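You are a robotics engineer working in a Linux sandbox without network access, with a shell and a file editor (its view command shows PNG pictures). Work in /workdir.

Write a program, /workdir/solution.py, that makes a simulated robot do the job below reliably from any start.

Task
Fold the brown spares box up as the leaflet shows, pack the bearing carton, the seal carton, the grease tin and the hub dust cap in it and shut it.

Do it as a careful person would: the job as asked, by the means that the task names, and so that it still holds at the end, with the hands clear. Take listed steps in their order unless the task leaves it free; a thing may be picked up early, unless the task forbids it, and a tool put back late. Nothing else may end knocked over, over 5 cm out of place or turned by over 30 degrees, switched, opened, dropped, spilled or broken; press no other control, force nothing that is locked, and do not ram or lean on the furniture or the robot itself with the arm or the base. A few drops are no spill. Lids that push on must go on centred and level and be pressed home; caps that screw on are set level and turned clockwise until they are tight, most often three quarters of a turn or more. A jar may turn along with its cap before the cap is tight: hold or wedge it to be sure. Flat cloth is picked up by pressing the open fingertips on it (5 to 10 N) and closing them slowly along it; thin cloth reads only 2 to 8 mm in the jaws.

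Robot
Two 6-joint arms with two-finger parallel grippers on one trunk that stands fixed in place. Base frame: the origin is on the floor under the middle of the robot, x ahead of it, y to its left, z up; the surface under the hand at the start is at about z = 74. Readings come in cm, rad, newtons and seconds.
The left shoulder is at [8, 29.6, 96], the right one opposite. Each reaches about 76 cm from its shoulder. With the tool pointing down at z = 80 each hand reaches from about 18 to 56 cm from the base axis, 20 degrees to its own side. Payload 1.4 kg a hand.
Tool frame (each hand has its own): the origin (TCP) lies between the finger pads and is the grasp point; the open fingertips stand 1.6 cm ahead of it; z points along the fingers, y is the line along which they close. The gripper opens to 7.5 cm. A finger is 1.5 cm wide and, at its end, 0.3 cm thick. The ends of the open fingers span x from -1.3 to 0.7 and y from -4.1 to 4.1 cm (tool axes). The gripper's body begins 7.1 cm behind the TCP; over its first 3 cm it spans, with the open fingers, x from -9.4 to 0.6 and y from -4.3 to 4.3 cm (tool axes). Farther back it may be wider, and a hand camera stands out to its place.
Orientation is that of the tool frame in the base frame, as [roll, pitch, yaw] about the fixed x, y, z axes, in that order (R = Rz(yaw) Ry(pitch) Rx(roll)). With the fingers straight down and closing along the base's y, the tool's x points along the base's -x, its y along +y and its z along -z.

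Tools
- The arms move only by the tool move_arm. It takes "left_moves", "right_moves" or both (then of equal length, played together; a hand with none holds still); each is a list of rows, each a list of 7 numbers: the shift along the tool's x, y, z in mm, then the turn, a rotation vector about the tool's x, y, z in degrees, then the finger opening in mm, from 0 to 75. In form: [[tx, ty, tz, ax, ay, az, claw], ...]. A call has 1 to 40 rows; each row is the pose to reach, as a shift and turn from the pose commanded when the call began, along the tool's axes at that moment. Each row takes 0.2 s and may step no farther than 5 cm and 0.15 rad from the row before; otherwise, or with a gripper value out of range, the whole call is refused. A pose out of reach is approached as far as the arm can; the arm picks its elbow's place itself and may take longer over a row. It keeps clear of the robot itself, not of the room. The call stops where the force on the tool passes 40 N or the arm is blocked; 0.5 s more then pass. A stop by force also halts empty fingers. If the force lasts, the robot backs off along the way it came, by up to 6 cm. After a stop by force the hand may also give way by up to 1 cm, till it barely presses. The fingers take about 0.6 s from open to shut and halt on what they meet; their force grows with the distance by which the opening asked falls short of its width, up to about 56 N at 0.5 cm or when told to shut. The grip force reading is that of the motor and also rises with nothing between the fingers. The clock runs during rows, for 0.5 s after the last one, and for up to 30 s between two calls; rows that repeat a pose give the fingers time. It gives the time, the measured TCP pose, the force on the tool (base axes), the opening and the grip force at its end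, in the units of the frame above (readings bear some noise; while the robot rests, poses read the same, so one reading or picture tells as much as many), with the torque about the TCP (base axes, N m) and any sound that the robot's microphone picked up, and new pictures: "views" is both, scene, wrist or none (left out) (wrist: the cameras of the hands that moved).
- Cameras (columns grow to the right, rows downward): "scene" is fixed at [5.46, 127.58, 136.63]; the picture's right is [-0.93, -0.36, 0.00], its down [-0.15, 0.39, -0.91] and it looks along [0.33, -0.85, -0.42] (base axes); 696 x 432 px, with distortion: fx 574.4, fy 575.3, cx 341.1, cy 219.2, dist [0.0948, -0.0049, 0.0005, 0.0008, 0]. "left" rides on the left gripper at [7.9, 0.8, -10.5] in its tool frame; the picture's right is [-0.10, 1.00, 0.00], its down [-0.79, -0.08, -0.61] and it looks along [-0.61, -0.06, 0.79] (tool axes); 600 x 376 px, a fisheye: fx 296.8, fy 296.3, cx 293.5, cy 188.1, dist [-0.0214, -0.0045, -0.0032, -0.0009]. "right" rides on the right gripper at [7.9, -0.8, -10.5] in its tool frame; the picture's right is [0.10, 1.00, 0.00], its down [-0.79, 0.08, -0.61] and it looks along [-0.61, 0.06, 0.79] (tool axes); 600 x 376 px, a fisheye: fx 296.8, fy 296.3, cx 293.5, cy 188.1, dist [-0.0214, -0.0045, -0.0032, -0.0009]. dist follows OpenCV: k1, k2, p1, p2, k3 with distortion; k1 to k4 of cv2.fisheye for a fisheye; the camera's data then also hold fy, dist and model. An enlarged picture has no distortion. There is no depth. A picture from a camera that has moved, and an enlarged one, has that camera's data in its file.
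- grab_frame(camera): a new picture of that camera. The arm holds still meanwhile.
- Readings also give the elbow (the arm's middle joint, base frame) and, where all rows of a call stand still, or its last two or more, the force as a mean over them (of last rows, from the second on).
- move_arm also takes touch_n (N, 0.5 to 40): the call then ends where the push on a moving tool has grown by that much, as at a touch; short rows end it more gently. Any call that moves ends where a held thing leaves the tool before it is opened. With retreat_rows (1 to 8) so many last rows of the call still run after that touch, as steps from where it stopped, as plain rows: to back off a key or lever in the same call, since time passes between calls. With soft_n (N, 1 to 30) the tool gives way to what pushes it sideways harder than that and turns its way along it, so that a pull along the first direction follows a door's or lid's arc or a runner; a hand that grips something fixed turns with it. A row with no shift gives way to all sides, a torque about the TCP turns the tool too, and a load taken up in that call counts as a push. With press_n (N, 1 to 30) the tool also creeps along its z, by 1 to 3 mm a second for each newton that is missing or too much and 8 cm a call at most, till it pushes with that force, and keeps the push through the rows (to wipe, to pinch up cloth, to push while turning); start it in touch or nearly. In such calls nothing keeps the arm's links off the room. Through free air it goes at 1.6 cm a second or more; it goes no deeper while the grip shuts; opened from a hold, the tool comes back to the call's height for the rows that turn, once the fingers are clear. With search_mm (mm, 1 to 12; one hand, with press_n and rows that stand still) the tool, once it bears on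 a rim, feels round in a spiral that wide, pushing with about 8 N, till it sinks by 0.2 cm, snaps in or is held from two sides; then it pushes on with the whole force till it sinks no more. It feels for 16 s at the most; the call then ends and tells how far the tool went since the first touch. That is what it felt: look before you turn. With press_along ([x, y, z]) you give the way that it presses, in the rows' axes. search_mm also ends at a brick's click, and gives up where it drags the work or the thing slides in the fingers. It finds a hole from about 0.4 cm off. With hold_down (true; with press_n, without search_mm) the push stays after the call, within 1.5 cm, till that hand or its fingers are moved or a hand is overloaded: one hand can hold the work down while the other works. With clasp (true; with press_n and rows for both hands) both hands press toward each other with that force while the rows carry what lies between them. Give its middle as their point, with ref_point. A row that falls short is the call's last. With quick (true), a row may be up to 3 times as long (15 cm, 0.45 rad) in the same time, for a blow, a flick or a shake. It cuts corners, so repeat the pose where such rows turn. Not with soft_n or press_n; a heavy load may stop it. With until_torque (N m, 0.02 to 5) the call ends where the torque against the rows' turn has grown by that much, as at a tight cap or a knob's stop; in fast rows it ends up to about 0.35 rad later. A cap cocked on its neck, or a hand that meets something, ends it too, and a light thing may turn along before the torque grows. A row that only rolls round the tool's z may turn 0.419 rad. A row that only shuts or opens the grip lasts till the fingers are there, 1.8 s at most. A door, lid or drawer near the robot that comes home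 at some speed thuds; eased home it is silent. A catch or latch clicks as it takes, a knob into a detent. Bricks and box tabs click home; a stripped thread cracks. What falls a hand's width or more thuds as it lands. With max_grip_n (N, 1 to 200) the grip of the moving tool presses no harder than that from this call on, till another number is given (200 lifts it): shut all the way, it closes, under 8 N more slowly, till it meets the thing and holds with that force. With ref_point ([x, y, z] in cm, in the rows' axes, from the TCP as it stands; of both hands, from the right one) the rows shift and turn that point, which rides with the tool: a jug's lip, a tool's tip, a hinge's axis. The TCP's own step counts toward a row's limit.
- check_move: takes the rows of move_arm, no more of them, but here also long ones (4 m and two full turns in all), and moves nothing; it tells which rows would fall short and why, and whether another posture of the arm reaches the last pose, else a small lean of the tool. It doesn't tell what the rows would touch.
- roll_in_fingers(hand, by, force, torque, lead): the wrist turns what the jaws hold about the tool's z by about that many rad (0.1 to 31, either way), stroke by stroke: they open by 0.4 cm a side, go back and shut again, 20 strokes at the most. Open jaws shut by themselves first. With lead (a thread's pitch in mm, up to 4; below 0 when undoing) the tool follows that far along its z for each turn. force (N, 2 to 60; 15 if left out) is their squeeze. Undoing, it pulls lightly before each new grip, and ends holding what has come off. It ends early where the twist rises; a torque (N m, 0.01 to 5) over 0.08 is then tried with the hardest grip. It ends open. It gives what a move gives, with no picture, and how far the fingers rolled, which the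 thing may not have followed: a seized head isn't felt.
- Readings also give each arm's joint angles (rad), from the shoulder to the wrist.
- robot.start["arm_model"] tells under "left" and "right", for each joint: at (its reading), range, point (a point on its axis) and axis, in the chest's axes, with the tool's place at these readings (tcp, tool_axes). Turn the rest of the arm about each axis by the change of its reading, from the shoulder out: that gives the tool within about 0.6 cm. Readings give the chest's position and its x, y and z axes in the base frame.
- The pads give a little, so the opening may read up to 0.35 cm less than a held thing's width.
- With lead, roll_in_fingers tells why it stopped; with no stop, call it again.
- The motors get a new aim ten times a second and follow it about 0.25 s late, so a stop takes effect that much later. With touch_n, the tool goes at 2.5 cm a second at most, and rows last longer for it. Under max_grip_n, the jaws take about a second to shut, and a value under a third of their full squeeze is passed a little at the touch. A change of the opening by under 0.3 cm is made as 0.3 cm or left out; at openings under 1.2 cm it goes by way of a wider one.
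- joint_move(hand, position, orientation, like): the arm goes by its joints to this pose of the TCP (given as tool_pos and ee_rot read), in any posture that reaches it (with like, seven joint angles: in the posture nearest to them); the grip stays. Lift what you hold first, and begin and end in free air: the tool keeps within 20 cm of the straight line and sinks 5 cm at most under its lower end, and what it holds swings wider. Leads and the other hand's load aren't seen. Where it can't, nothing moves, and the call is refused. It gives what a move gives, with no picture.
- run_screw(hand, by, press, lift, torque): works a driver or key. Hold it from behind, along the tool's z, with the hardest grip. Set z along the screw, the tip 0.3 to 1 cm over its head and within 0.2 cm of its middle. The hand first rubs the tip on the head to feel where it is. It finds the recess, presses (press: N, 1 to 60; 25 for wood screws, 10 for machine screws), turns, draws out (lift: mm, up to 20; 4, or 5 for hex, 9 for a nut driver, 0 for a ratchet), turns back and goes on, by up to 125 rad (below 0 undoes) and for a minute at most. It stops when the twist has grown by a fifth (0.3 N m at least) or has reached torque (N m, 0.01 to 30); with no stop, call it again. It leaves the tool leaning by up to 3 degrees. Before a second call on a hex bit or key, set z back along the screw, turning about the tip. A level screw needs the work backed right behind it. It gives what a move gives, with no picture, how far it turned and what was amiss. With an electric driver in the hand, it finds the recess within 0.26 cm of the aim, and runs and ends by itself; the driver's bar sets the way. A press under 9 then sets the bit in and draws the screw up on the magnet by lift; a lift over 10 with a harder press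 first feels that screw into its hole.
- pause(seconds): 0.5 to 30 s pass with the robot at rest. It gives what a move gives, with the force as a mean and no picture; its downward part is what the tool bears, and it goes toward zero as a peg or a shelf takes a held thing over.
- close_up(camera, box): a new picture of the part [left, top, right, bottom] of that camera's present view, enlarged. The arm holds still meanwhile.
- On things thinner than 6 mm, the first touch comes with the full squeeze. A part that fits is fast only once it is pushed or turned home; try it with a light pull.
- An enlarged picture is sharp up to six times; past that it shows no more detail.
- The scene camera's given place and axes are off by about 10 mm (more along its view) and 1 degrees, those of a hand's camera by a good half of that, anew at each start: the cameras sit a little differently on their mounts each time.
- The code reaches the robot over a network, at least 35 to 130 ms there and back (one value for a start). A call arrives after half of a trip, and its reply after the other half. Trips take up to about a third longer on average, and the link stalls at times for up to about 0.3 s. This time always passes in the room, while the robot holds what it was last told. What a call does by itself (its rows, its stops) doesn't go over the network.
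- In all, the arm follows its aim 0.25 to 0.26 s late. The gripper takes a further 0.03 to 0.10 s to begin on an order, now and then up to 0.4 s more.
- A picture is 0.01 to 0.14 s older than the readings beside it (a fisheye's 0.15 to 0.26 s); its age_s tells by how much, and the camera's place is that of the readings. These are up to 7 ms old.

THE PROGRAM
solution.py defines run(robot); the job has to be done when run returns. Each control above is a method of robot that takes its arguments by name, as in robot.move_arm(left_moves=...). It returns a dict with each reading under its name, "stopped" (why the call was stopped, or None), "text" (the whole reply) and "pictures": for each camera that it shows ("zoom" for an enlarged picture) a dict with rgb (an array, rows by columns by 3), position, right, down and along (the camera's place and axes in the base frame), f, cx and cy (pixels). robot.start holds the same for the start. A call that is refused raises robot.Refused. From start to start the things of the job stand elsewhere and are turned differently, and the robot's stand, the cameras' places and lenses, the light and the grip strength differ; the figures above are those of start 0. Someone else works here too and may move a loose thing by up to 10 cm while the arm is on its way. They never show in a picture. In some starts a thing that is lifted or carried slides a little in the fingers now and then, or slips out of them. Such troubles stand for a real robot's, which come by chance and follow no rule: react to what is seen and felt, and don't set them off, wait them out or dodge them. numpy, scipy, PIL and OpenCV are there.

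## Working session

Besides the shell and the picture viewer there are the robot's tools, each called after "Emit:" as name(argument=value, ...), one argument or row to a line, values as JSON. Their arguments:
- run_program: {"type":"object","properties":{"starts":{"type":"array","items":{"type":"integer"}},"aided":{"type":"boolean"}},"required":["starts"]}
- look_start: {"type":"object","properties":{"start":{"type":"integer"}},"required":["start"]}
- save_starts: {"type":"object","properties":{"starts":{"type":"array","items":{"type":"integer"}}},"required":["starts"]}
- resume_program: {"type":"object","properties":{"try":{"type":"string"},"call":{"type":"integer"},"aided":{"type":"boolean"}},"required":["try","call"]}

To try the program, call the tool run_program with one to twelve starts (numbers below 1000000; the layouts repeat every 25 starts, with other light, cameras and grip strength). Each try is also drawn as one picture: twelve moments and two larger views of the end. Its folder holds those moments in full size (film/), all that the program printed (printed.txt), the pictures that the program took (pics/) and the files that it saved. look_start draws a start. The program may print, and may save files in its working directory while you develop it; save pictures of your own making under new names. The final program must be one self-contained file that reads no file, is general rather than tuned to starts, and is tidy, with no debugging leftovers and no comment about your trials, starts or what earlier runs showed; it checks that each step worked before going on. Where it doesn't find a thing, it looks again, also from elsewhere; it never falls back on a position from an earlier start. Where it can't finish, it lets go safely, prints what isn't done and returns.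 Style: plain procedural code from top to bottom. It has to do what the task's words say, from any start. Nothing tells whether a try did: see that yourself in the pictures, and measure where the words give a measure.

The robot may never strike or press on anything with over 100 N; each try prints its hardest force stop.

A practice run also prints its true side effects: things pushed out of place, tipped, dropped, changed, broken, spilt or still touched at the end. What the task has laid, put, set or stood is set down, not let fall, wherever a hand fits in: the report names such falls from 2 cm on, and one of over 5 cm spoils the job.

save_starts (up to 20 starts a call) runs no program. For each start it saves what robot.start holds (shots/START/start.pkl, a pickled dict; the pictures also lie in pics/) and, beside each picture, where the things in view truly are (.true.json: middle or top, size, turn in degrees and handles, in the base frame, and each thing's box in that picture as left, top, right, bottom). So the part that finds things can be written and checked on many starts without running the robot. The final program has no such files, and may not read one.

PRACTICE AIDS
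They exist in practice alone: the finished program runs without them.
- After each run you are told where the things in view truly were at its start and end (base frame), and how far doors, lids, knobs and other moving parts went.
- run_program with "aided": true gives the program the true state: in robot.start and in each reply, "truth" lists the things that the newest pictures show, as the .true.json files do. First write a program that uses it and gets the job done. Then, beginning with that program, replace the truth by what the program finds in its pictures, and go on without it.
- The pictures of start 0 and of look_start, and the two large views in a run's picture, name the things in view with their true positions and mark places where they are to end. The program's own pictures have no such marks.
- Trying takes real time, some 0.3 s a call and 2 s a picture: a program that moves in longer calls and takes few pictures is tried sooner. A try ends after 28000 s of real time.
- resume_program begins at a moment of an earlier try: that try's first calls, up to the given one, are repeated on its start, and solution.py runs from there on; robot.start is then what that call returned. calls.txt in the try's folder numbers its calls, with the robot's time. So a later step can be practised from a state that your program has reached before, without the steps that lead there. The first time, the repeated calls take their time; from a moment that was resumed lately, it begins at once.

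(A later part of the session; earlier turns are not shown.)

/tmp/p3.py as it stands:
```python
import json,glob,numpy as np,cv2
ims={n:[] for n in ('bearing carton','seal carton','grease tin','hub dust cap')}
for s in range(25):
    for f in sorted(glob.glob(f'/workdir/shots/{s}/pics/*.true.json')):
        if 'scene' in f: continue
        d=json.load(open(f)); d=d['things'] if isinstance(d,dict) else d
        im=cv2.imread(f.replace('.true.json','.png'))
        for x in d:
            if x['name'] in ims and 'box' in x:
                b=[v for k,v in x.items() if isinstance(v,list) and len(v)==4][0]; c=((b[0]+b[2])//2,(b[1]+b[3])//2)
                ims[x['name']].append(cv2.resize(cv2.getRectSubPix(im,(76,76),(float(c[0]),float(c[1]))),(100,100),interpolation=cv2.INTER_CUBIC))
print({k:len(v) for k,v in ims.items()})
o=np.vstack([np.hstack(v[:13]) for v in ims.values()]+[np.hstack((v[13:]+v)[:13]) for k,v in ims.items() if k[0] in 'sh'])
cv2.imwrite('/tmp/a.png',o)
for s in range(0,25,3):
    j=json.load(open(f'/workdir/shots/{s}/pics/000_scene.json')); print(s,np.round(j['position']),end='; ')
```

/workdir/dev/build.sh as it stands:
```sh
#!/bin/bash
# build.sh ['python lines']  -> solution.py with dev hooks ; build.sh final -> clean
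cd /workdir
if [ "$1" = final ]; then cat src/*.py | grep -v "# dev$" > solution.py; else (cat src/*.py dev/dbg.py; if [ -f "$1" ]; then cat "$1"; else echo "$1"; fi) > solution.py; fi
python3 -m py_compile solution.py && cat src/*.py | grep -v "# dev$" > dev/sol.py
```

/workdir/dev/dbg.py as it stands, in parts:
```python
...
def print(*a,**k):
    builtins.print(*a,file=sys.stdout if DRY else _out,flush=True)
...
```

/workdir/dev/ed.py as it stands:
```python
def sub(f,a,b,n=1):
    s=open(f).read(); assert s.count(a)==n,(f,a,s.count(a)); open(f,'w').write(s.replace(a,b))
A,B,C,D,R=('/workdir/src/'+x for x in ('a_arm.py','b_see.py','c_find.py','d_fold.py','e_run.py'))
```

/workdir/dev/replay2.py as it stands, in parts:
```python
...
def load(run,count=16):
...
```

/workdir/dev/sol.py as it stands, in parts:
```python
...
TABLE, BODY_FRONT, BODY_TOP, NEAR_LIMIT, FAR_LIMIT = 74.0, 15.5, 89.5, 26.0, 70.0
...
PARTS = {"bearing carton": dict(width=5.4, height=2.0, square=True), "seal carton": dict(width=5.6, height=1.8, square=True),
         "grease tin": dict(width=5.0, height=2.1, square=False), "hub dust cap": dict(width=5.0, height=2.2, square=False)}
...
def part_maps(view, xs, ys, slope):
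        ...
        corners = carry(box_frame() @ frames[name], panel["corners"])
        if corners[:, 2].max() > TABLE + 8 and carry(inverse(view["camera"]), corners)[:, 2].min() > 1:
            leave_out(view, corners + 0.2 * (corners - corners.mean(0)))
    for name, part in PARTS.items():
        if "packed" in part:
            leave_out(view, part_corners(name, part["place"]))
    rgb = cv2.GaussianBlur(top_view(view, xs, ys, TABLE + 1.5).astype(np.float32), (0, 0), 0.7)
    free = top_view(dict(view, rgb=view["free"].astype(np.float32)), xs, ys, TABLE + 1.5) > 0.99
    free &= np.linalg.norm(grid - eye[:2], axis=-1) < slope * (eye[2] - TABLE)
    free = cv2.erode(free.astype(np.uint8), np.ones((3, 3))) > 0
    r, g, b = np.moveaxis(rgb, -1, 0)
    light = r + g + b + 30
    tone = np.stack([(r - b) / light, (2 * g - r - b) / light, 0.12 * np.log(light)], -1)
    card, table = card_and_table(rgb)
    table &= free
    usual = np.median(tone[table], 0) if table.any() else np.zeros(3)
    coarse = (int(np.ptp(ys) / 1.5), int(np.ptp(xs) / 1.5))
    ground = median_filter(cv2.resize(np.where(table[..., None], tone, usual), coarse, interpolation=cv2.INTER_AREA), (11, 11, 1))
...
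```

```bash
cd /workdir && python3 - <<'E'
import sys,glob,pickle
sys.path.insert(0,'/workdir/dev')
from sol import *
d=pickle.load(open('/workdir/runs/080_start20/log.pkl','rb'))
for e in d['log']:
    if e['r'].get('stopped'): print(e['n'],e['r']['stopped'][:80]); n=e['n']
import os; os.system(f'dev/L 080_start20 {n-5} {n+2} base')
d=pickle.load(open('/workdir/runs/080_start15/log.pkl','rb'))
ims=[s['views'][0]['rgb'] for s in d['seen'] if s['n'] in (357,359)]
cv2.imwrite('/tmp/a.png',np.vstack(ims)[...,::-1])
E
cat dev/sight_test.py; cat dev/survey_test.py
```

```text
189 t424 l 5 tip 46.9 50.0 74.6 aim 46.6 49.8 74.4 rot 0 -1 -0 F -8 -4 1 o 5.56 q -0.45 0.88 1.43 0.54 1.56 -0.01 
190 t425 l 3 tip 46.4 49.8 77.4 aim 46.6 49.8 77.9 rot -1 0 -0 F -1 -1 -5 o 5.56 q -0.45 0.82 1.40 0.64 1.56 -0.01 
191 t430 l 20 tip 29.0 34.1 77.9 aim 29.0 34.1 77.9 rot 0 0 -0 F 6 2 -2 o 5.56 q -0.20 0.15 2.46 0.42 1.77 1.37 
192 t431 l 3 tip 28.6 34.0 75.1 aim 29.0 34.1 75.4 rot 0 1 -0 F -0 2 3 o 5.56 q -0.20 0.26 2.49 0.30 1.77 1.38 
193 t433 l 6 tip 29.0 34.1 74.8 aim 29.0 34.1 74.4 rot 0 0 -0 F -3 0 13 o 5.56 q -0.20 0.27 2.50 0.27 1.77 1.38 
194 t434 l 3 tip 29.0 34.1 74.5 aim 29.0 34.1 74.4 rot 0 0 -0 F 0 0 3 o 6.33 q -0.20 0.28 2.50 0.26 1.77 1.38 stopped in row 1 (left hand): the force on the tool passed i
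195 t436 l 5 tip 28.9 34.1 82.6 aim 29.0 34.1 82.4 rot 0 -0 -0 F -0 -1 -3 o 6.33 q -0.20 -0.00 2.38 0.65 1.77 1.38 
196 t437 l 0 tip 28.9 34.1 82.6 aim 29.0 34.1 82.4 rot 0 -0 0 F -2 -1 -3 o 6.33 q -0.20 -0.00 2.38 0.66 1.77 1.38 
194 stopped in row 1 (left hand): the force on the tool passed its limit at 40 N (th
import sys,pickle,glob,os; sys.path.insert(0,'/workdir/dev')
os.environ['OMP_NUM_THREADS']='1'
import sol; from sol import *
from multiprocessing import Pool
cv2.setNumThreads(1)
src=open('/workdir/src/c_find.py').read(); i=src.index('def sight_part'); exec(src[i:src.index('def find_part')],sol.__dict__)
def one(run):
    f=f'/tmp/sights/{run}.pkl'
    if not os.path.exists(f):
        d=pickle.load(open(f'/workdir/runs/{run}/log.pkl','rb')); pickle.dump([s for s in d['seen'] if s['kind']=='part' and s['true'] is not None],open(f,'wb'))
    out=[]
    for s in pickle.load(open(f,'rb')):
        BOX.update(s['before']); PARTS.update(pickle.loads(pickle.dumps(s['parts']))); name=s['name']; v=s['views'][0]
        if v['free'].ndim==3: v['free']=v['free'][...,0]
        v['free'][312:,280:520]=0
        search=v['camera'][2,3]>TABLE+27; rec={}
        sol.plain_view=lambda hand:v; sol.judge_part=lambda n,vw,p,sc,q:rec.update(p=p,sc=sc,q=q)
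        off=np.linalg.norm((PARTS[name]['place']-s['true'])[:2]); ok=sol.sight_part(name,search)
        out.append((run,s['n'],name,search,is_inside(s['true']),ok,rec['sc'],rec['q'],np.linalg.norm((rec['p']-s['true'])[:2]),off))
    return out
if __name__=='__main__':
    os.makedirs('/tmp/sights',exist_ok=True)
    R=sum(Pool(2).map(one,[os.path.basename(os.path.dirname(r)) for r in sorted(glob.glob('/workdir/runs/0[67][%s]_start*/log.pkl'%sys.argv[1]))]),[])
    for name in PARTS:
        for search in (0,1):
            for inside in (0,1):
                r=[x for x in R if x[2]==name and x[3]==search and x[4]==inside and x[9]<(14 if search else 2)]
                if r: a=np.array([x[5:9] for x in r],float); print(name,'search'*search or 'close ','in '*inside or 'out',len(r),'ok',int(a[:,0].sum()),'score min %.2f q min %.2f med %.2f err max %.1f med %.1f'%(a[:,1].min(),a[:,2].min(),np.median(a[:,2]),a[:,3].max(),np.median(a[:,3])),[(x[0][-8:],x[1]) for x in r if not x[5]][:4])
    print('moved:',[(x[0][-8:],x[1],x[2][:4],x[5],round(x[7],2),round(x[8],1)) for x in R if x[9]>=(14 if x[3] else 2)])
import sys,pickle,glob,os; sys.path.insert(0,'/workdir/dev')
os.environ['OMP_NUM_THREADS']='1'
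import sol; from sol import *
from multiprocessing import Pool
cv2.setNumThreads(1)
def one(f):
    d=pickle.load(open(f,'rb')); BOX.update(d['box'])
    xs, ys = np.arange(14, 86, 0.4), np.arange(-72, 72, 0.4); grid = np.stack(np.meshgrid(xs, ys, indexing="ij"), -1)
    maps=[part_maps(v,xs,ys,1.7) for v in d['views']]; out=[]
    for name in PARTS:
        if name not in d['true']: continue
        sc=blob_score(name,maps,0.4); dist={k:np.linalg.norm(grid-p,axis=-1) for k,p in d['true'].items()}
        far=np.min(list(dist.values()),0)>5; false=np.where(far,sc,-9); i=np.unravel_index(false.argmax(),sc.shape)
        out.append((name,os.path.basename(f)[:-4],sc[dist[name]<2.5].max(),false.max(),grid[i].round().tolist(),d['true'][name].round().tolist(),max(sc[dist[k]<3].max() for k in dist if k!=name)))
    return out
if __name__=='__main__':
    R=sum(Pool(os.cpu_count()).map(one,sorted(glob.glob('/tmp/surveys/*.pkl'))),[])
    for name in PARTS:
        r=[x for x in R if x[0]==name]; print(name,len(r),'true min %.2f med %.2f, false max %.2f'%(min(x[2] for x in r),np.median([x[2] for x in r]),max(x[3] for x in r)))
        for x in sorted(r,key=lambda x:x[2]-x[3])[:5]: print('   ',x[1],'%.2f false %.2f'%x[2:4],x[4],'true at',x[5],'other part %.2f'%x[6])
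```

View /tmp/a.png

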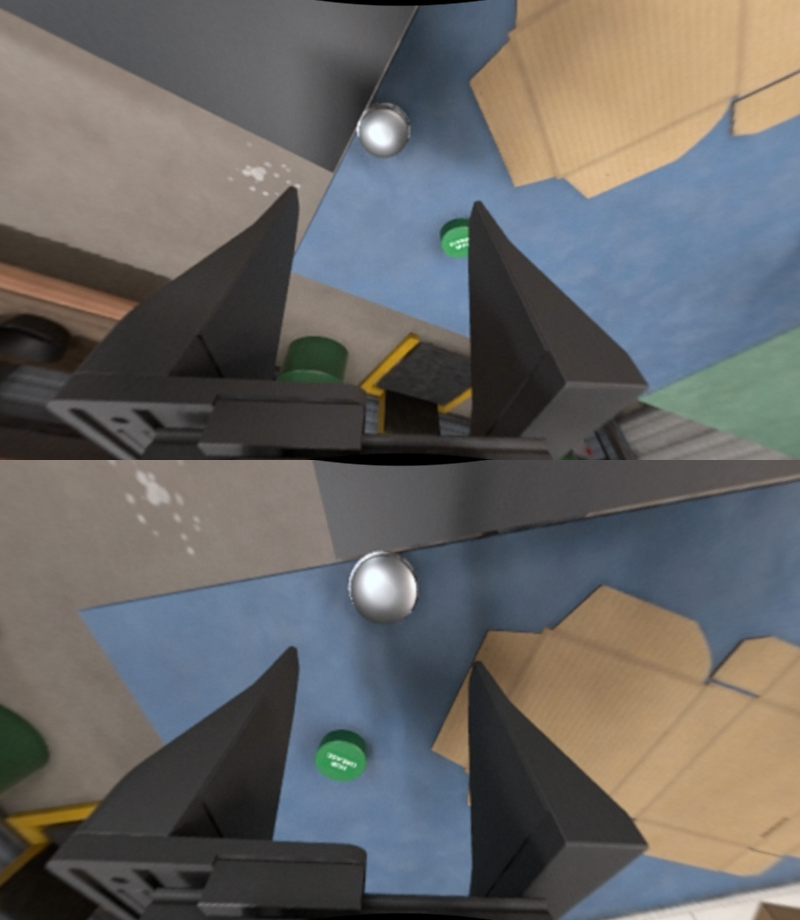

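```bash
cd /workdir && ls /tmp/surveys | wc -l; ls /tmp/sights | wc -l; python3 dev/survey_test.py > /tmp/before.txt; python3 - <<'E'
import sys; sys.path.insert(0,'/workdir/dev')
from ed import *
sub(C,'''    free &= np.linalg.norm(grid - eye[:2], axis=-1) < slope * (eye[2] - TABLE)
''','''    free &= (np.linalg.norm(grid - eye[:2], axis=-1) < slope * (eye[2] - TABLE)) & (grid[..., 0] > BODY_FRONT + 1.5)
''')
E
dev/build.sh ''; python3 dev/survey_test.py > /tmp/after.txt; grep -v "^    " /tmp/before.txt;  cat /tmp/after.txt; sed -i "s#0\[67\]\[%s\]_start#0%s_start#" dev/sight_test.py; python3 dev/sight_test.py '8[0]' | cut -c1-250
```

```text
55
41
bearing carton 55 true min -0.19 med 1.32, false max 0.66
seal carton 55 true min 1.21 med 1.42, false max 0.51
grease tin 55 true min 1.01 med 1.29, false max -0.09
hub dust cap 55 true min 0.99 med 1.09, false max 0.76
bearing carton 55 true min -0.19 med 1.31, false max 0.66
    067_start2012 -0.19 false -0.23 [72.0, -29.0] true at [74.0, 20.0] other part 0.40
    072_start2012 -0.14 false -0.22 [71.0, -29.0] true at [74.0, 20.0] other part 0.40
    067_start2019 1.10 false 0.60 [69.0, 28.0] true at [73.0, 32.0] other part 0.40
    062_start19 1.16 false 0.66 [69.0, 28.0] true at [73.0, 32.0] other part 0.40
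    072_start3019 0.98 false 0.35 [69.0, 29.0] true at [73.0, 32.0] other part 0.40
seal carton 55 true min 1.21 med 1.42, false max 0.51
    062_start6 1.25 false 0.51 [67.0, 24.0] true at [71.0, 27.0] other part 0.40
    060_start6 1.27 false 0.41 [67.0, 24.0] true at [71.0, 27.0] other part 0.40
    067_start2006 1.36 false 0.45 [67.0, 24.0] true at [71.0, 27.0] other part 0.40
    063_start14 1.44 false 0.44 [41.0, 39.0] true at [43.0, 44.0] other part 0.40
    072_start5047 1.38 false 0.33 [57.0, 36.0] true at [59.0, 41.0] other part 0.39
grease tin 55 true min 1.01 med 1.29, false max -0.09
    060_start0 1.01 false -0.30 [63.0, -26.0] true at [68.0, -26.0] other part 0.40
    063_start22 1.15 false -0.21 [60.0, -42.0] true at [65.0, -42.0] other part 0.37
    063_start18 1.18 false -0.19 [65.0, -33.0] true at [67.0, -38.0] other part 0.36
    072_start5047 1.27 false -0.09 [60.0, -42.0] true at [65.0, -42.0] other part 0.35
    067_start2019 1.25 false -0.12 [46.0, -34.0] true at [49.0, -38.0] other part 0.38
hub dust cap 55 true min 0.99 med 1.09, false max 0.76
    067_start2021 1.10 false 0.71 [75.0, 24.0] true at [44.0, -26.0] other part -0.67
    063_start14 1.17 false 0.76 [72.0, 29.0] true at [34.0, -23.0] other part -0.31
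    072_start3019 1.06 false 0.64 [82.0, -29.0] true at [56.0, -29.0] other part -0.39
    068_start3019 1.08 false 0.65 [82.0, -30.0] true at [56.0, -29.0] other part -0.38
    062_start12 1.16 false 0.68 [72.0, -29.0] true at [31.0, -44.0] other part -0.41
bearing carton close  out 13 ok 13 score min 0.00 q min 0.95 med 1.00 err max 0.8 med 0.3 []
bearing carton search out 26 ok 26 score min 1.21 q min 0.99 med 1.00 err max 0.5 med 0.2 []
seal carton close  out 12 ok 12 score min 0.00 q min 0.92 med 0.96 err max 0.5 med 0.2 []
seal carton search out 24 ok 24 score min 1.26 q min 0.91 med 0.99 err max 0.6 med 0.2 []
grease tin close  out 12 ok 12 score min 0.00 q min 0.96 med 0.99 err max 0.4 med 0.2 []
grease tin search out 25 ok 25 score min 1.13 q min 0.88 med 1.00 err max 0.5 med 0.2 []
hub dust cap close  out 13 ok 12 score min 0.00 q min 0.52 med 0.78 err max 2.5 med 0.3 [('0_start2', 134)]
hub dust cap search out 25 ok 25 score min 0.73 q min 0.82 med 0.95 err max 0.5 med 0.2 []
moved: [('0_start2', 128, 'hub ', False, 0.79, np.float64(0.4))]
```

```bash
cd /workdir && grep -n -A14 "park hub dust cap$" runs/080_start2/out.txt | cut -c1-150; python3 - <<'E'
import sys,glob,pickle
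sys.path.insert(0,'/workdir/dev')
from sol import *
d=pickle.load(open('/workdir/runs/080_start2/log.pkl','rb'))
ims=[s['views'][0]['rgb'] for s in d['seen'] if s['n'] in (128,134)]
cv2.imwrite('/tmp/a.png',np.vstack(ims)[...,::-1])
E
```

```text
27:[121] park hub dust cap
28-[123] hub dust cap 25.9,-19.1 err -0.2,-0.2,0 score 1.21 q 0.94
29-[125] hub dust cap 25.9,-19.1 err -0.2,-0.1,0 score 1.20 q 0.94
30-  grip hub dust cap 3.0 60 12
31-[128] hub dust cap 24.8,-24.1 err 0.1,-0.3,0 score 0.00 q 0.79
32-[131] hub dust cap 24.3,-23.8 err -0.3,-0.1,0 score 1.19 q 0.98
33-  grip hub dust cap 1.2 60 12
34-[134] hub dust cap 24.7,-21.3 err 0.0,2.5,0 score 0.00 q 0.84
35-[137] hub dust cap 24.3,-23.8 err -0.4,-0.0,0 score 1.20 q 0.97
36-  grip hub dust cap 1.2 60 12
37-[140] hub dust cap 24.8,-23.6 err 0.1,0.1,0 score 0.00 q 0.82
38-  park hub dust cap 2.3 [ 38 -40]
39-[148] park seal carton
40-[151] seal carton 29.3,16.6 err -0.0,-0.1,0 score 1.50 q 0.99
41-[153] seal carton 29.4,16.6 err 0.0,-0.1,0 score 1.49 q 0.99
```

View /tmp/a.png

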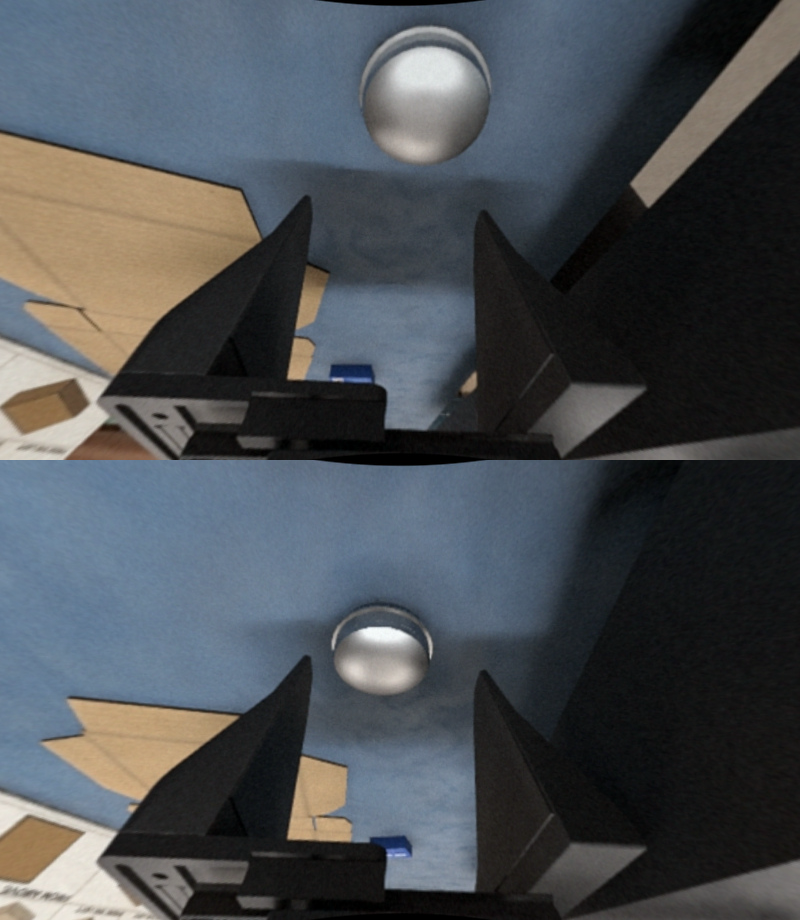

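```bash
cd /workdir && cat > /tmp/st.py <<'E'
import sys; sys.path.insert(0,'/workdir/dev')
from sight_test import *
if __name__=='__main__':
    runs=[os.path.basename(os.path.dirname(r)) for p in ('06[2378]','07[2369]','080') for r in sorted(glob.glob('/workdir/runs/%s_start*/log.pkl'%p))]
    R=sum(Pool(2).map(one,runs),[]); pickle.dump(R,open('/tmp/R.pkl','wb'))
    for name in PARTS:
        for inside in (0,1):
            r=[x for x in R if x[2]==name and not x[3] and x[4]==inside and x[9]<2]
            print(name,'in' if inside else 'out',len(r),'err after',np.percentile([x[8] for x in r],[50,90,97,100]).round(1),'err before',np.percentile([x[9] for x in r],[50,90,97,100]).round(1),[(x[0][-9:],x[1],round(x[8],1),round(x[9],1)) for x in r if x[8]>0.9][:8])
E
python3 /tmp/st.py | sed 's/np.float64//g'
```

```text
bearing carton out 117 err after [0.3 0.6 0.8 1.4] err before [0.2 0.6 0.8 0.9] [('start3019', 91, (1.4), (0.6))]
bearing carton in 29 err after [0.6 0.7 0.9 1. ] err before [0.9 1.2 1.3 1.4] [('start3002', 485, (1.0), (0.9))]
seal carton out 110 err after [0.2 0.4 0.5 0.5] err before [0.2 0.5 0.6 0.7] []
seal carton in 29 err after [0.7 1.1 1.3 1.4] err before [0.9 1.1 1.1 1.1] [('start2001', 544, (1.4), (0.8)), ('start2006', 518, (1.3), (0.8)), ('start3004', 516, (1.1), (1.1)), ('start3011', 519, (1.0), (0.8)), ('start3013', 538, (1.1), (0.7)), ('start5054', 528, (1.1), (0.7)), ('start4006', 564, (1.2), (1.0)), ('start4019', 496, (1.0), (0.5))]
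grease tin out 106 err after [0.3 0.5 0.7 1. ] err before [0.2 0.5 0.6 0.7] [('2_start10', 111, (1.0), (0.7))]
grease tin in 29 err after [0.6 0.8 0.8 1. ] err before [0.9 1.2 1.3 1.3] [('start3002', 573, (1.0), (0.5))]
hub dust cap out 112 err after [0.3 0.7 1.1 2.5] err before [0.3 0.5 0.7 0.7] [('62_start1', 69, (0.9), (0.4)), ('start4000', 104, (1.1), (0.3)), ('79_start1', 71, (1.2), (0.4)), ('80_start1', 71, (1.2), (0.4)), ('80_start2', 134, (2.5), (0.3))]
hub dust cap in 29 err after [0.4 0.7 0.9 1. ] err before [0.6 0.8 1.  1. ] [('start2021', 596, (1.0), (0.5))]
```

```bash
cd /workdir; dev/build.sh final && python3 dev/lint.py; diff dev/good_final_074.py solution.py; for s in 2 20 12 19; do dev/dry $s 400 | grep -E '!|Try|Not|Err|route|calls|drag' | sed 's/np.float64//g'; done
```

```text
unused top run
comment 99 # the arm counts as blocked when the tool trails its command by 15 cm
comment 100 # Expected size of each error of an arm: foot (6), joint zeros (6), hand on the wrist (6), play (6), sag (6).
comment 103 # Balls (x, y, z, radius) that hold the hand behind its fingers, in the tool frame.
comment 256 # a stop also ends the push of the hand that holds the work down
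comment 893 # panels in a row are searched by their angles to the table
comment 982 # in warm light bright metal is brownish too, but paler
comment 985 # red, blue, green
comment 1073 # in the box, the walls may hide some of it
comment 1195 # Where the box lies (x, y, turn) for each step, for a lid that lies to the right.
comment 1292 # the fingertip has slid into the crease already
comment 1461 # strokes of the jaws that follow the clicks and work the tabs right down
comment 1545 # the arms keep clear of an open lid till it is seen to be shut
comment 1591 # the robot keeps open fingers off its body
comment 1716 # it has slipped into the box, and there it may stay
comment 1805 # the flap is in, but not yet home
comment 1807 # a wing may have caught on a side wall that leans in
{'places', 'taking', 'clicks', 'robot', 'reading', 'lid tried', 'busy', 'views', 'out of reach'}
1873 lines
18c18
< TABLE, BODY_FRONT, BODY_TOP, FAR_LIMIT = 74.0, 15.5, 89.5, 70.0
---
> TABLE, BODY_FRONT, BODY_TOP, NEAR_LIMIT, FAR_LIMIT = 74.0, 15.5, 89.5, 26.0, 70.0
352a353,357
> def from_body(points):
>     """How far points are from the robot's body."""
>     return np.hypot(np.maximum(points[..., 0] - BODY_FRONT, 0), np.maximum(points[..., 2] - BODY_TOP, 0))
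> 
> 
358c363
<     body = np.hypot(np.maximum(centres[..., 0] - BODY_FRONT, 0), np.maximum(centres[..., 2] - BODY_TOP, 0))
---
>     body = from_body(centres)
917,919c922,925
<         tool = pose(target + height * Z - distance * heading @ X, rotation) @ pose(-ARM[hand]["mount"][:3, 3])
<         q = solve(hand, tool)
<         if slack(q) > 0.1 and clearance(hand, q, 7.5, things)[0] > 2:
---
>         sight = height * Z - distance * heading @ X
>         tool = pose(target + sight, rotation) @ pose(-ARM[hand]["mount"][:3, 3])
>         q, past_body = solve(hand, tool), target[0] + sight[0] * (BODY_TOP - target[2]) / height > BODY_FRONT + 2
>         if past_body and slack(q) > 0.1 and clearance(hand, q, 7.5, things)[0] > 2:
963c969
<     free &= np.linalg.norm(grid - eye[:2], axis=-1) < slope * (eye[2] - TABLE)
---
>     free &= (np.linalg.norm(grid - eye[:2], axis=-1) < slope * (eye[2] - TABLE)) & (grid[..., 0] > BODY_FRONT + 1.5)
1078c1084
<         swing(hand, viewpoint(hand, np.r_[part["place"][:2], TABLE + 1], height, (10, 15, 20, 25, 30, 36, 4)), 75, rest=2)
---
>         swing(hand, viewpoint(hand, np.r_[part["place"][:2], TABLE + 1], height, (10, 15, 20, 25, 30, 36, 4, -2, -7)), 75, rest=2)
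1134c1140
<     body = np.hypot(np.maximum(centres[:, 0] - BODY_FRONT, 0), np.maximum(centres[:, 2] - BODY_TOP, 0)) - radii
---
>     body = from_body(centres) - radii
1578,1585c1584,1594
< def pull_in(name):
<     """Press on a part that is too far to grip and slide it toward the shoulder."""
<     part, dots = PARTS[name], obstacles()
<     hand, top = part["hand"], np.r_[part["place"][:2], TABLE + part["height"]]
<     inward = -about(Z, bearing(hand, top)) @ X
<     poses = [hand_pose(hand, top + 0.5 * inward, lean, 0, roll) for lean in (40, 48, 58, 68) for roll in (0, 90, -90)]
<     tool = max(poses, key=lambda tool: min(2, room(hand, tool, dots), room(hand, raised(tool, 3), dots)))
<     end = pose(10 * inward) @ tool
---
> def top_of(name):
>     return np.r_[PARTS[name]["place"][:2], TABLE + PARTS[name]["height"]]
> 
> 
> def drag(name, poses, way, length):
>     """Press the fingertips on a part, in the roomiest of some poses, and slide it along a way."""
>     hand, dots = PARTS[name]["hand"], obstacles()
>     shift, fingers = pose((length + 2) * way), finger_balls(7.5)[:, :3]  # the robot keeps open fingers off its body
>     tool = max(poses, key=lambda tool: min(2, from_body(carry(tool, fingers)).min() - 2.5,
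>                                            *(room(hand, near, dots) for near in (tool, raised(tool, 3), shift @ tool))))
>     end = shift @ tool
1587,1588c1596,1614
<     go({hand: [tool, (tool, 0, -5 * Z), (tool, 0, 2 * inward - 5 * Z), end, (end, 0, 0 * Z), raised(end, 4)]}, speed=5)
<     part["place"][:2] += 8 * inward[:2]
---
>     go({hand: [tool, (tool, 0, -5 * Z), (tool, 0, 2 * way - 5 * Z), end, (end, 0, 0 * Z), raised(end, 4)]}, speed=5)
>     PARTS[name]["place"][:2] += length * way[:2]
> 
> 
> def pull_in(name):
>     """Slide a part that is too far to grip toward the shoulder."""
>     hand, top = PARTS[name]["hand"], top_of(name)
>     way = -about(Z, bearing(hand, top)) @ X
>     drag(name, [hand_pose(hand, top + 0.5 * way, lean, 0, roll) for lean in (40, 48, 58, 68) for roll in (0, 90, -90)], way, 8)
> 
> 
> def pull_out(name):
>     """Slide a part that is too near to the robot's body away from it, past the other things."""
>     top, others = top_of(name), cKDTree(obstacles(name)[:, :2])
>     ways = [about(Z, heading) @ X for heading in (0, 20, -20, 40, -40)]
>     way = max(ways, key=lambda way: min(5, others.query(top[:2] + way[:2] * (NEAR_LIMIT + 2 - top[0]) / way[0])[0]))
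>     poses = [backed(pose(top, about(Y, tilt) @ about(Z, heading) @ DOWN), 1.6)
>              for tilt in (20, 28, 34, 40) for heading in (0, 20, -20, 40, -40, 60, -60)]
>     drag(name, poses, way, (NEAR_LIMIT + 2 - top[0]) / way[0])
1601a1628,1630
>         if margin < 1 and part["place"][0] < NEAR_LIMIT:
>             pull_out(name)
>             continue
1609c1638
<             go({hand: [backed(grip, above - 0.5), grip]}, speed=6, rest=1)
---
>             go({hand: [backed(grip, back) for back in (above - 0.5, 0.9, 0.4, 0.15, 0)]}, speed=6, rest=1)
  ! grip_and_bend:1347 crease:1358 {'table': (0.11, 'l rail row20/21')}
  ! crease:1360 stand_up:1781 {'table': (0.11, 'l rail row27/28')}
  ! crease:1362 stand_up:1781 {'table': (0.11, 'l rail row1/2')}
calls 373 t 1084 cpu 54
  ! grip_and_bend:1347 crease:1358 {'table': (0.11, 'l rail row20/21')}
  ! crease:1360 stand_up:1781 {'table': (0.11, 'l rail row27/28')}
  ! crease:1362 stand_up:1781 {'table': (0.11, 'l rail row1/2')}
calls 374 t 1081 cpu 50
  drag bearing carton [-0.99  0.13  0.  ] 8 [ 0.74 -0.1  -0.67] [-0.13 -0.99 -0.  ] [(11.0), (11.2), (12.6)]
  ! grip_and_bend:1347 crease:1358 {'table': (0.11, 'l rail row20/21')}
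  ! crease:1360 stand_up:1781 {'table': (0.11, 'l rail row27/28')}
  ! crease:1362 stand_up:1781 {'table': (0.11, 'l rail row1/2')}
calls 376 t 1088 cpu 49
  ! grip_and_bend:1347 crease:1358 {'table': (0.11, 'l rail row20/21')}
  ! crease:1360 stand_up:1781 {'table': (0.11, 'l rail row27/28')}
  ! crease:1362 stand_up:1781 {'table': (0.11, 'l rail row1/2')}
calls 374 t 1077 cpu 51
```

Emit:
run_program(
  starts=[8002,8020,8012,8019,8024,8005,8007,8015,8023,8001,8010,8017],
)

```text
start 8002: the program ran to its end; ended at 1323 s after 537 calls; force stops 0; side effects: none; picture: runs/081_start8002/film.png
truly, at the start (base frame, cm): brown spares box middle [50.1, 14.8, 74.1], turned 164.0 degrees; bearing carton middle [67.0, 43.6, 75.0], turned 107.0 degrees; brown spares box inside top [50.1, 14.6, 74.3], turned 164.0 degrees; seal carton middle [29.4, 16.1, 74.9], turned 5.0 degrees; grease tin middle [62.4, -21.3, 75.1], turned -30.0 degrees; hub dust cap middle [25.6, -19.5, 75.1], turned 105.0 degrees; brown spares box right lid wing middle [33.7, -4.9, 74.1], turned to 0.0 degrees (shut 90.0, open 0.0); brown spares box right side middle [39.3, 17.9, 74.1], turned to 0.0 degrees (shut 90.0, open 0.0); brown spares box right back ear middle [36.0, 6.6, 74.1], turned to 0.0 degrees (shut 90.0, open 0.0); brown spares box right front ear middle [42.6, 29.2, 74.1], turned to -0.0 degrees (shut 90.0, open 0.0); brown spares box lid middle [43.7, -7.4, 74.1], turned to 0.0 degrees (shut 90.0, open 0.0); brown spares box lid flap middle [40.7, -17.8, 74.1], turned to 0.0 degrees (shut 90.0, open 0.0); brown spares box back wall middle [46.8, 3.4, 74.1], turned to -0.0 degrees (shut 90.0, open 0.0); brown spares box front wall middle [53.4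, 26.1, 74.1], turned to -0.0 degrees (shut 90.0, open 0.0); brown spares box wall top middle [54.3, 29.0, 74.1], turned to -0.0 degrees (shut 90.0, open 0.0); brown spares box inner wall middle [55.1, 31.8, 74.1], turned to -0.0 degrees (shut 90.0, open 0.0)
truly, at the end (base frame, cm): brown spares box middle [38.8, 2.4, 74.1], turned -159.0 degrees; bearing carton middle [40.3, 7.2, 75.3], turned 22.0 degrees; brown spares box inside top [38.9, 2.2, 74.3], turned -159.0 degrees; brown spares box wall top middle [35.6, 10.6, 79.5], turned to 88.2 degrees (shut 90.0, open 0.0); brown spares box front wall middle [35.5, 10.9, 76.8], turned to 89.5 degrees (shut 90.0, open 0.0); brown spares box left front ear middle [40.9, 12.7, 76.8], turned to 89.6 degrees (shut 90.0, open 0.0); brown spares box inner wall middle [35.7, 10.3, 76.9], turned to 91.1 degrees (shut 90.0, open 0.0); brown spares box lid flap middle [35.9, 9.9, 77.2], turned to 88.3 degrees (shut 90.0, open 0.0); brown spares box right back ear middle [36.6, -7.8, 76.8], turned to 93.2 degrees (shut 90.0, open 0.0); brown spares box back wall middle [42.2, -6.2, 76.8], turned to 88.6 degrees (shut 90.0, open 0.0); brown spares box lid middle [39.0, 1.8, 79.4], turned to 91.5 degrees (shut 90.0, open 0.0); brown spares box left lid wing middle [46.5, 5.1, 77.4], turned to 92.5 degrees (shut 90.0, open 0.0); brown spares box left side middle [46.9, 5.5, 76.8], turned to 89.2 degrees (shut 90.0, open 0.0); brown spares box right lid wing middle [31.3, -0.8, 77.4], turned to 91.7 degrees (shut 90.0, open 0.0); brown spares box right side middle [30.7, -0.8, 76.8], turned to 89.2 degrees (shut 90.0, open 0.0)
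truly, parts that move: brown spares box right lid wing turns from 90 (shut) to 0 (open) degrees: 0 at the start, 0 to 155.9 on the way, 91.7 at the end; brown spares box right side turns from 90 (shut) to 0 (open) degrees: 0 at the start, 0 to 150.7 on the way, 89.2 at the end; brown spares box right back ear turns from 90 (shut) to 0 (open) degrees: 0 at the start, -38 to 161.7 on the way, 93.2 at the end; brown spares box right front ear turns from 90 (shut) to 0 (open) degrees: -0 at the start, -37.5 to 152.2 on the way, 89.6 at the end; brown spares box lid turns from 90 (shut) to 0 (open) degrees: 0 at the start, -0.3 to 91.5 on the way, 91.5 at the end; brown spares box lid flap turns from 90 (shut) to 0 (open) degrees: 0 at the start, -13.4 to 109.5 on the way, 88.3 at the end; brown spares box back wall turns from 90 (shut) to 0 (open) degrees: -0 at the start, -0.7 to 90.5 on the way, 88.6 at the end; brown spares box front wall turns from 90 (shut) to 0 (open) degrees: -0 at the start, -0.3 to 90.6 on the way, 89.5 at the end
The box is folded, packed and shut.

start 8020: the program ran to its end; ended at 1408 s after 571 calls; force stops 0; side effects: none; picture: runs/081_start8020/film.png
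truly, at the start (base frame, cm): brown spares box middle [50.2, 10.1, 74.1], turned -169.0 degrees; bearing carton middle [26.2, 35.9, 75.0], turned -70.0 degrees; brown spares box inside top [50.2, 10.0, 74.3], turned -169.0 degrees; seal carton middle [55.9, 52.3, 74.9], turned -156.0 degrees; grease tin middle [24.4, -17.2, 75.1], turned 16.0 degrees; hub dust cap middle [46.5, -36.7, 75.1], turned -132.0 degrees; brown spares box right front ear middle [36.8, 19.5, 74.1], turned to -0.0 degrees (shut 90.0, open 0.0); brown spares box right back ear middle [41.3, -3.5, 74.1], turned to 0.0 degrees (shut 90.0, open 0.0); brown spares box wall top middle [47.4, 24.7, 74.1], turned to -0.0 degrees (shut 90.0, open 0.0); brown spares box inner wall middle [46.8, 27.6, 74.1], turned to -0.0 degrees (shut 90.0, open 0.0); brown spares box front wall middle [47.9, 21.8, 74.1], turned to -0.0 degrees (shut 90.0, open 0.0); brown spares box right side middle [39.1, 8.0, 74.1], turned to 0.0 degrees (shut 90.0, open 0.0); brown spares box right lid wing middle [44.5, -14.9, 74.1], turned to 0.0 degrees (shut 90.0, open 0.0); brown spares box back wall middle [52.4, -1.5, 74.1], turned to -0.0 degrees (shut 90.0, open 0.0); brown spares box left front ear middle [59.0, 23.8, 74.1], turned to -0.0 degrees (shut 90.0, open 0.0); brown spares box lid middle [54.5, -12.6, 74.1], turned to 0.0 degrees (shut 90.0, open 0.0)
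truly, at the end (base frame, cm): brown spares box middle [40.2, 2.0, 74.1], turned -156.0 degrees; brown spares box inside top [40.2, 1.9, 74.3], turned -156.0 degrees; seal carton middle [35.1, 3.5, 75.2], turned 114.0 degrees; brown spares box wall top middle [36.6, 10.1, 79.5], turned to 87.3 degrees (shut 90.0, open 0.0); brown spares box left front ear middle [41.9, 12.4, 76.8], turned to 89.6 degrees (shut 90.0, open 0.0); brown spares box front wall middle [36.5, 10.4, 76.8], turned to 89.5 degrees (shut 90.0, open 0.0); brown spares box inner wall middle [36.8, 9.8, 76.9], turned to 92.4 degrees (shut 90.0, open 0.0); brown spares box lid flap middle [36.9, 9.4, 77.2], turned to 86.8 degrees (shut 90.0, open 0.0); brown spares box right back ear middle [38.5, -8.4, 76.8], turned to 89.6 degrees (shut 90.0, open 0.0); brown spares box back wall middle [43.9, -6.5, 76.8], turned to 87.6 degrees (shut 90.0, open 0.0); brown spares box lid middle [40.5, 1.4, 79.4], turned to 92.4 degrees (shut 90.0, open 0.0); brown spares box right lid wing middle [32.8, -1.6, 77.4], turned to 90.2 degrees (shut 90.0, open 0.0); brown spares box right side middle [32.2, -1.5, 76.8], turned to 89.3 degrees (shut 90.0, open 0.0); brown spares box left lid wing middle [47.7, 4.9, 77.4], turned to 93.3 degrees (shut 90.0, open 0.0); brown spares box left side middle [48.1, 5.5, 76.8], turned to 89.4 degrees (shut 90.0, open 0.0)
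truly, parts that move: brown spares box right front ear turns from 90 (shut) to 0 (open) degrees: -0 at the start, -40.1 to 152.1 on the way, 89.6 at the end; brown spares box right back ear turns from 90 (shut) to 0 (open) degrees: 0 at the start, -40.5 to 160.7 on the way, 89.6 at the end; brown spares box wall top turns from 90 (shut) to 0 (open) degrees: -0 at the start, -2.3 to 89.7 on the way, 87.3 at the end; brown spares box inner wall turns from 90 (shut) to 0 (open) degrees: -0 at the start, -0 to 131.1 on the way, 92.4 at the end; brown spares box front wall turns from 90 (shut) to 0 (open) degrees: -0 at the start, -0.5 to 90.6 on the way, 89.5 at the end; brown spares box right side turns from 90 (shut) to 0 (open) degrees: 0 at the start, 0 to 151.4 on the way, 89.3 at the end; brown spares box right lid wing turns from 90 (shut) to 0 (open) degrees: 0 at the start, 0 to 153.7 on the way, 90.2 at the end; brown spares box back wall turns from 90 (shut) to 0 (open) degrees: -0 at the start, -1.6 to 90.5 on the way, 87.6 at the end
Trying again: a move was cut short: out of reach.
The box is folded, packed and shut.

start 8012: the program ran to its end; ended at 1436 s after 589 calls; force stops 0; side effects: none; picture: runs/081_start8012/film.png
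truly, at the start (base frame, cm): brown spares box middle [48.2, -1.3, 74.1], turned -164.0 degrees; bearing carton middle [75.2, 20.9, 75.0], turned 149.0 degrees; brown spares box inside top [48.2, -1.5, 74.3], turned -164.0 degrees; seal carton middle [33.9, 28.2, 74.9], turned -29.0 degrees; grease tin middle [27.4, -10.5, 75.1], turned -91.0 degrees; hub dust cap middle [32.6, -43.8, 75.1], turned -32.0 degrees; brown spares box right front ear middle [34.1, 6.9, 74.1], turned to -0.0 degrees (shut 90.0, open 0.0); brown spares box right back ear middle [40.6, -15.7, 74.1], turned to 0.0 degrees (shut 90.0, open 0.0); brown spares box right side middle [37.3, -4.4, 74.1], turned to 0.0 degrees (shut 90.0, open 0.0); brown spares box inner wall middle [43.3, 15.8, 74.1], turned to -0.0 degrees (shut 90.0, open 0.0); brown spares box wall top middle [44.1, 13.0, 74.1], turned to -0.0 degrees (shut 90.0, open 0.0); brown spares box front wall middle [45.0, 10.1, 74.1], turned to -0.0 degrees (shut 90.0, open 0.0); brown spares box right lid wing middle [44.7, -26.7, 74.1], turned to 0.0 degrees (shut 90.0, open 0.0); brown spares box back wall middle [51.4, -12.7, 74.1], turned to -0.0 degrees (shut 90.0, open 0.0); brown spares box lid middle [54.5, -23.5, 74.1], turned to 0.0 degrees (shut 90.0, open 0.0); brown spares box left front ear middle [55.8, 13.1, 74.1], turned to -0.0 degrees (shut 90.0, open 0.0)
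truly, at the end (base frame, cm): brown spares box middle [39.8, 2.8, 74.1], turned -157.0 degrees; bearing carton middle [40.9, 7.5, 75.3], turned 112.0 degrees; brown spares box inside top [39.9, 2.7, 74.3], turned -157.0 degrees; brown spares box wall top middle [36.3, 10.9, 79.5], turned to 87.5 degrees (shut 90.0, open 0.0); brown spares box front wall middle [36.2, 11.2, 76.8], turned to 89.5 degrees (shut 90.0, open 0.0); brown spares box left front ear middle [41.6, 13.2, 76.8], turned to 89.6 degrees (shut 90.0, open 0.0); brown spares box inner wall middle [36.5, 10.6, 76.9], turned to 91.8 degrees (shut 90.0, open 0.0); brown spares box lid flap middle [36.7, 10.2, 77.3], turned to 87.2 degrees (shut 90.0, open 0.0); brown spares box right back ear middle [38.1, -7.6, 76.8], turned to 89.5 degrees (shut 90.0, open 0.0); brown spares box back wall middle [43.5, -5.7, 76.8], turned to 87.6 degrees (shut 90.0, open 0.0); brown spares box lid middle [40.1, 2.2, 79.5], turned to 92.3 degrees (shut 90.0, open 0.0); brown spares box right lid wing middle [32.5, -0.8, 77.4], turned to 90.8 degrees (shut 90.0, open 0.0); brown spares box left lid wing middle [47.4, 5.7, 77.4], turned to 92.3 degrees (shut 90.0, open 0.0); brown spares box left side middle [47.8, 6.2, 76.8], turned to 89.9 degrees (shut 90.0, open 0.0); brown spares box right side middle [31.9, -0.6, 76.8], turned to 89.3 degrees (shut 90.0, open 0.0)
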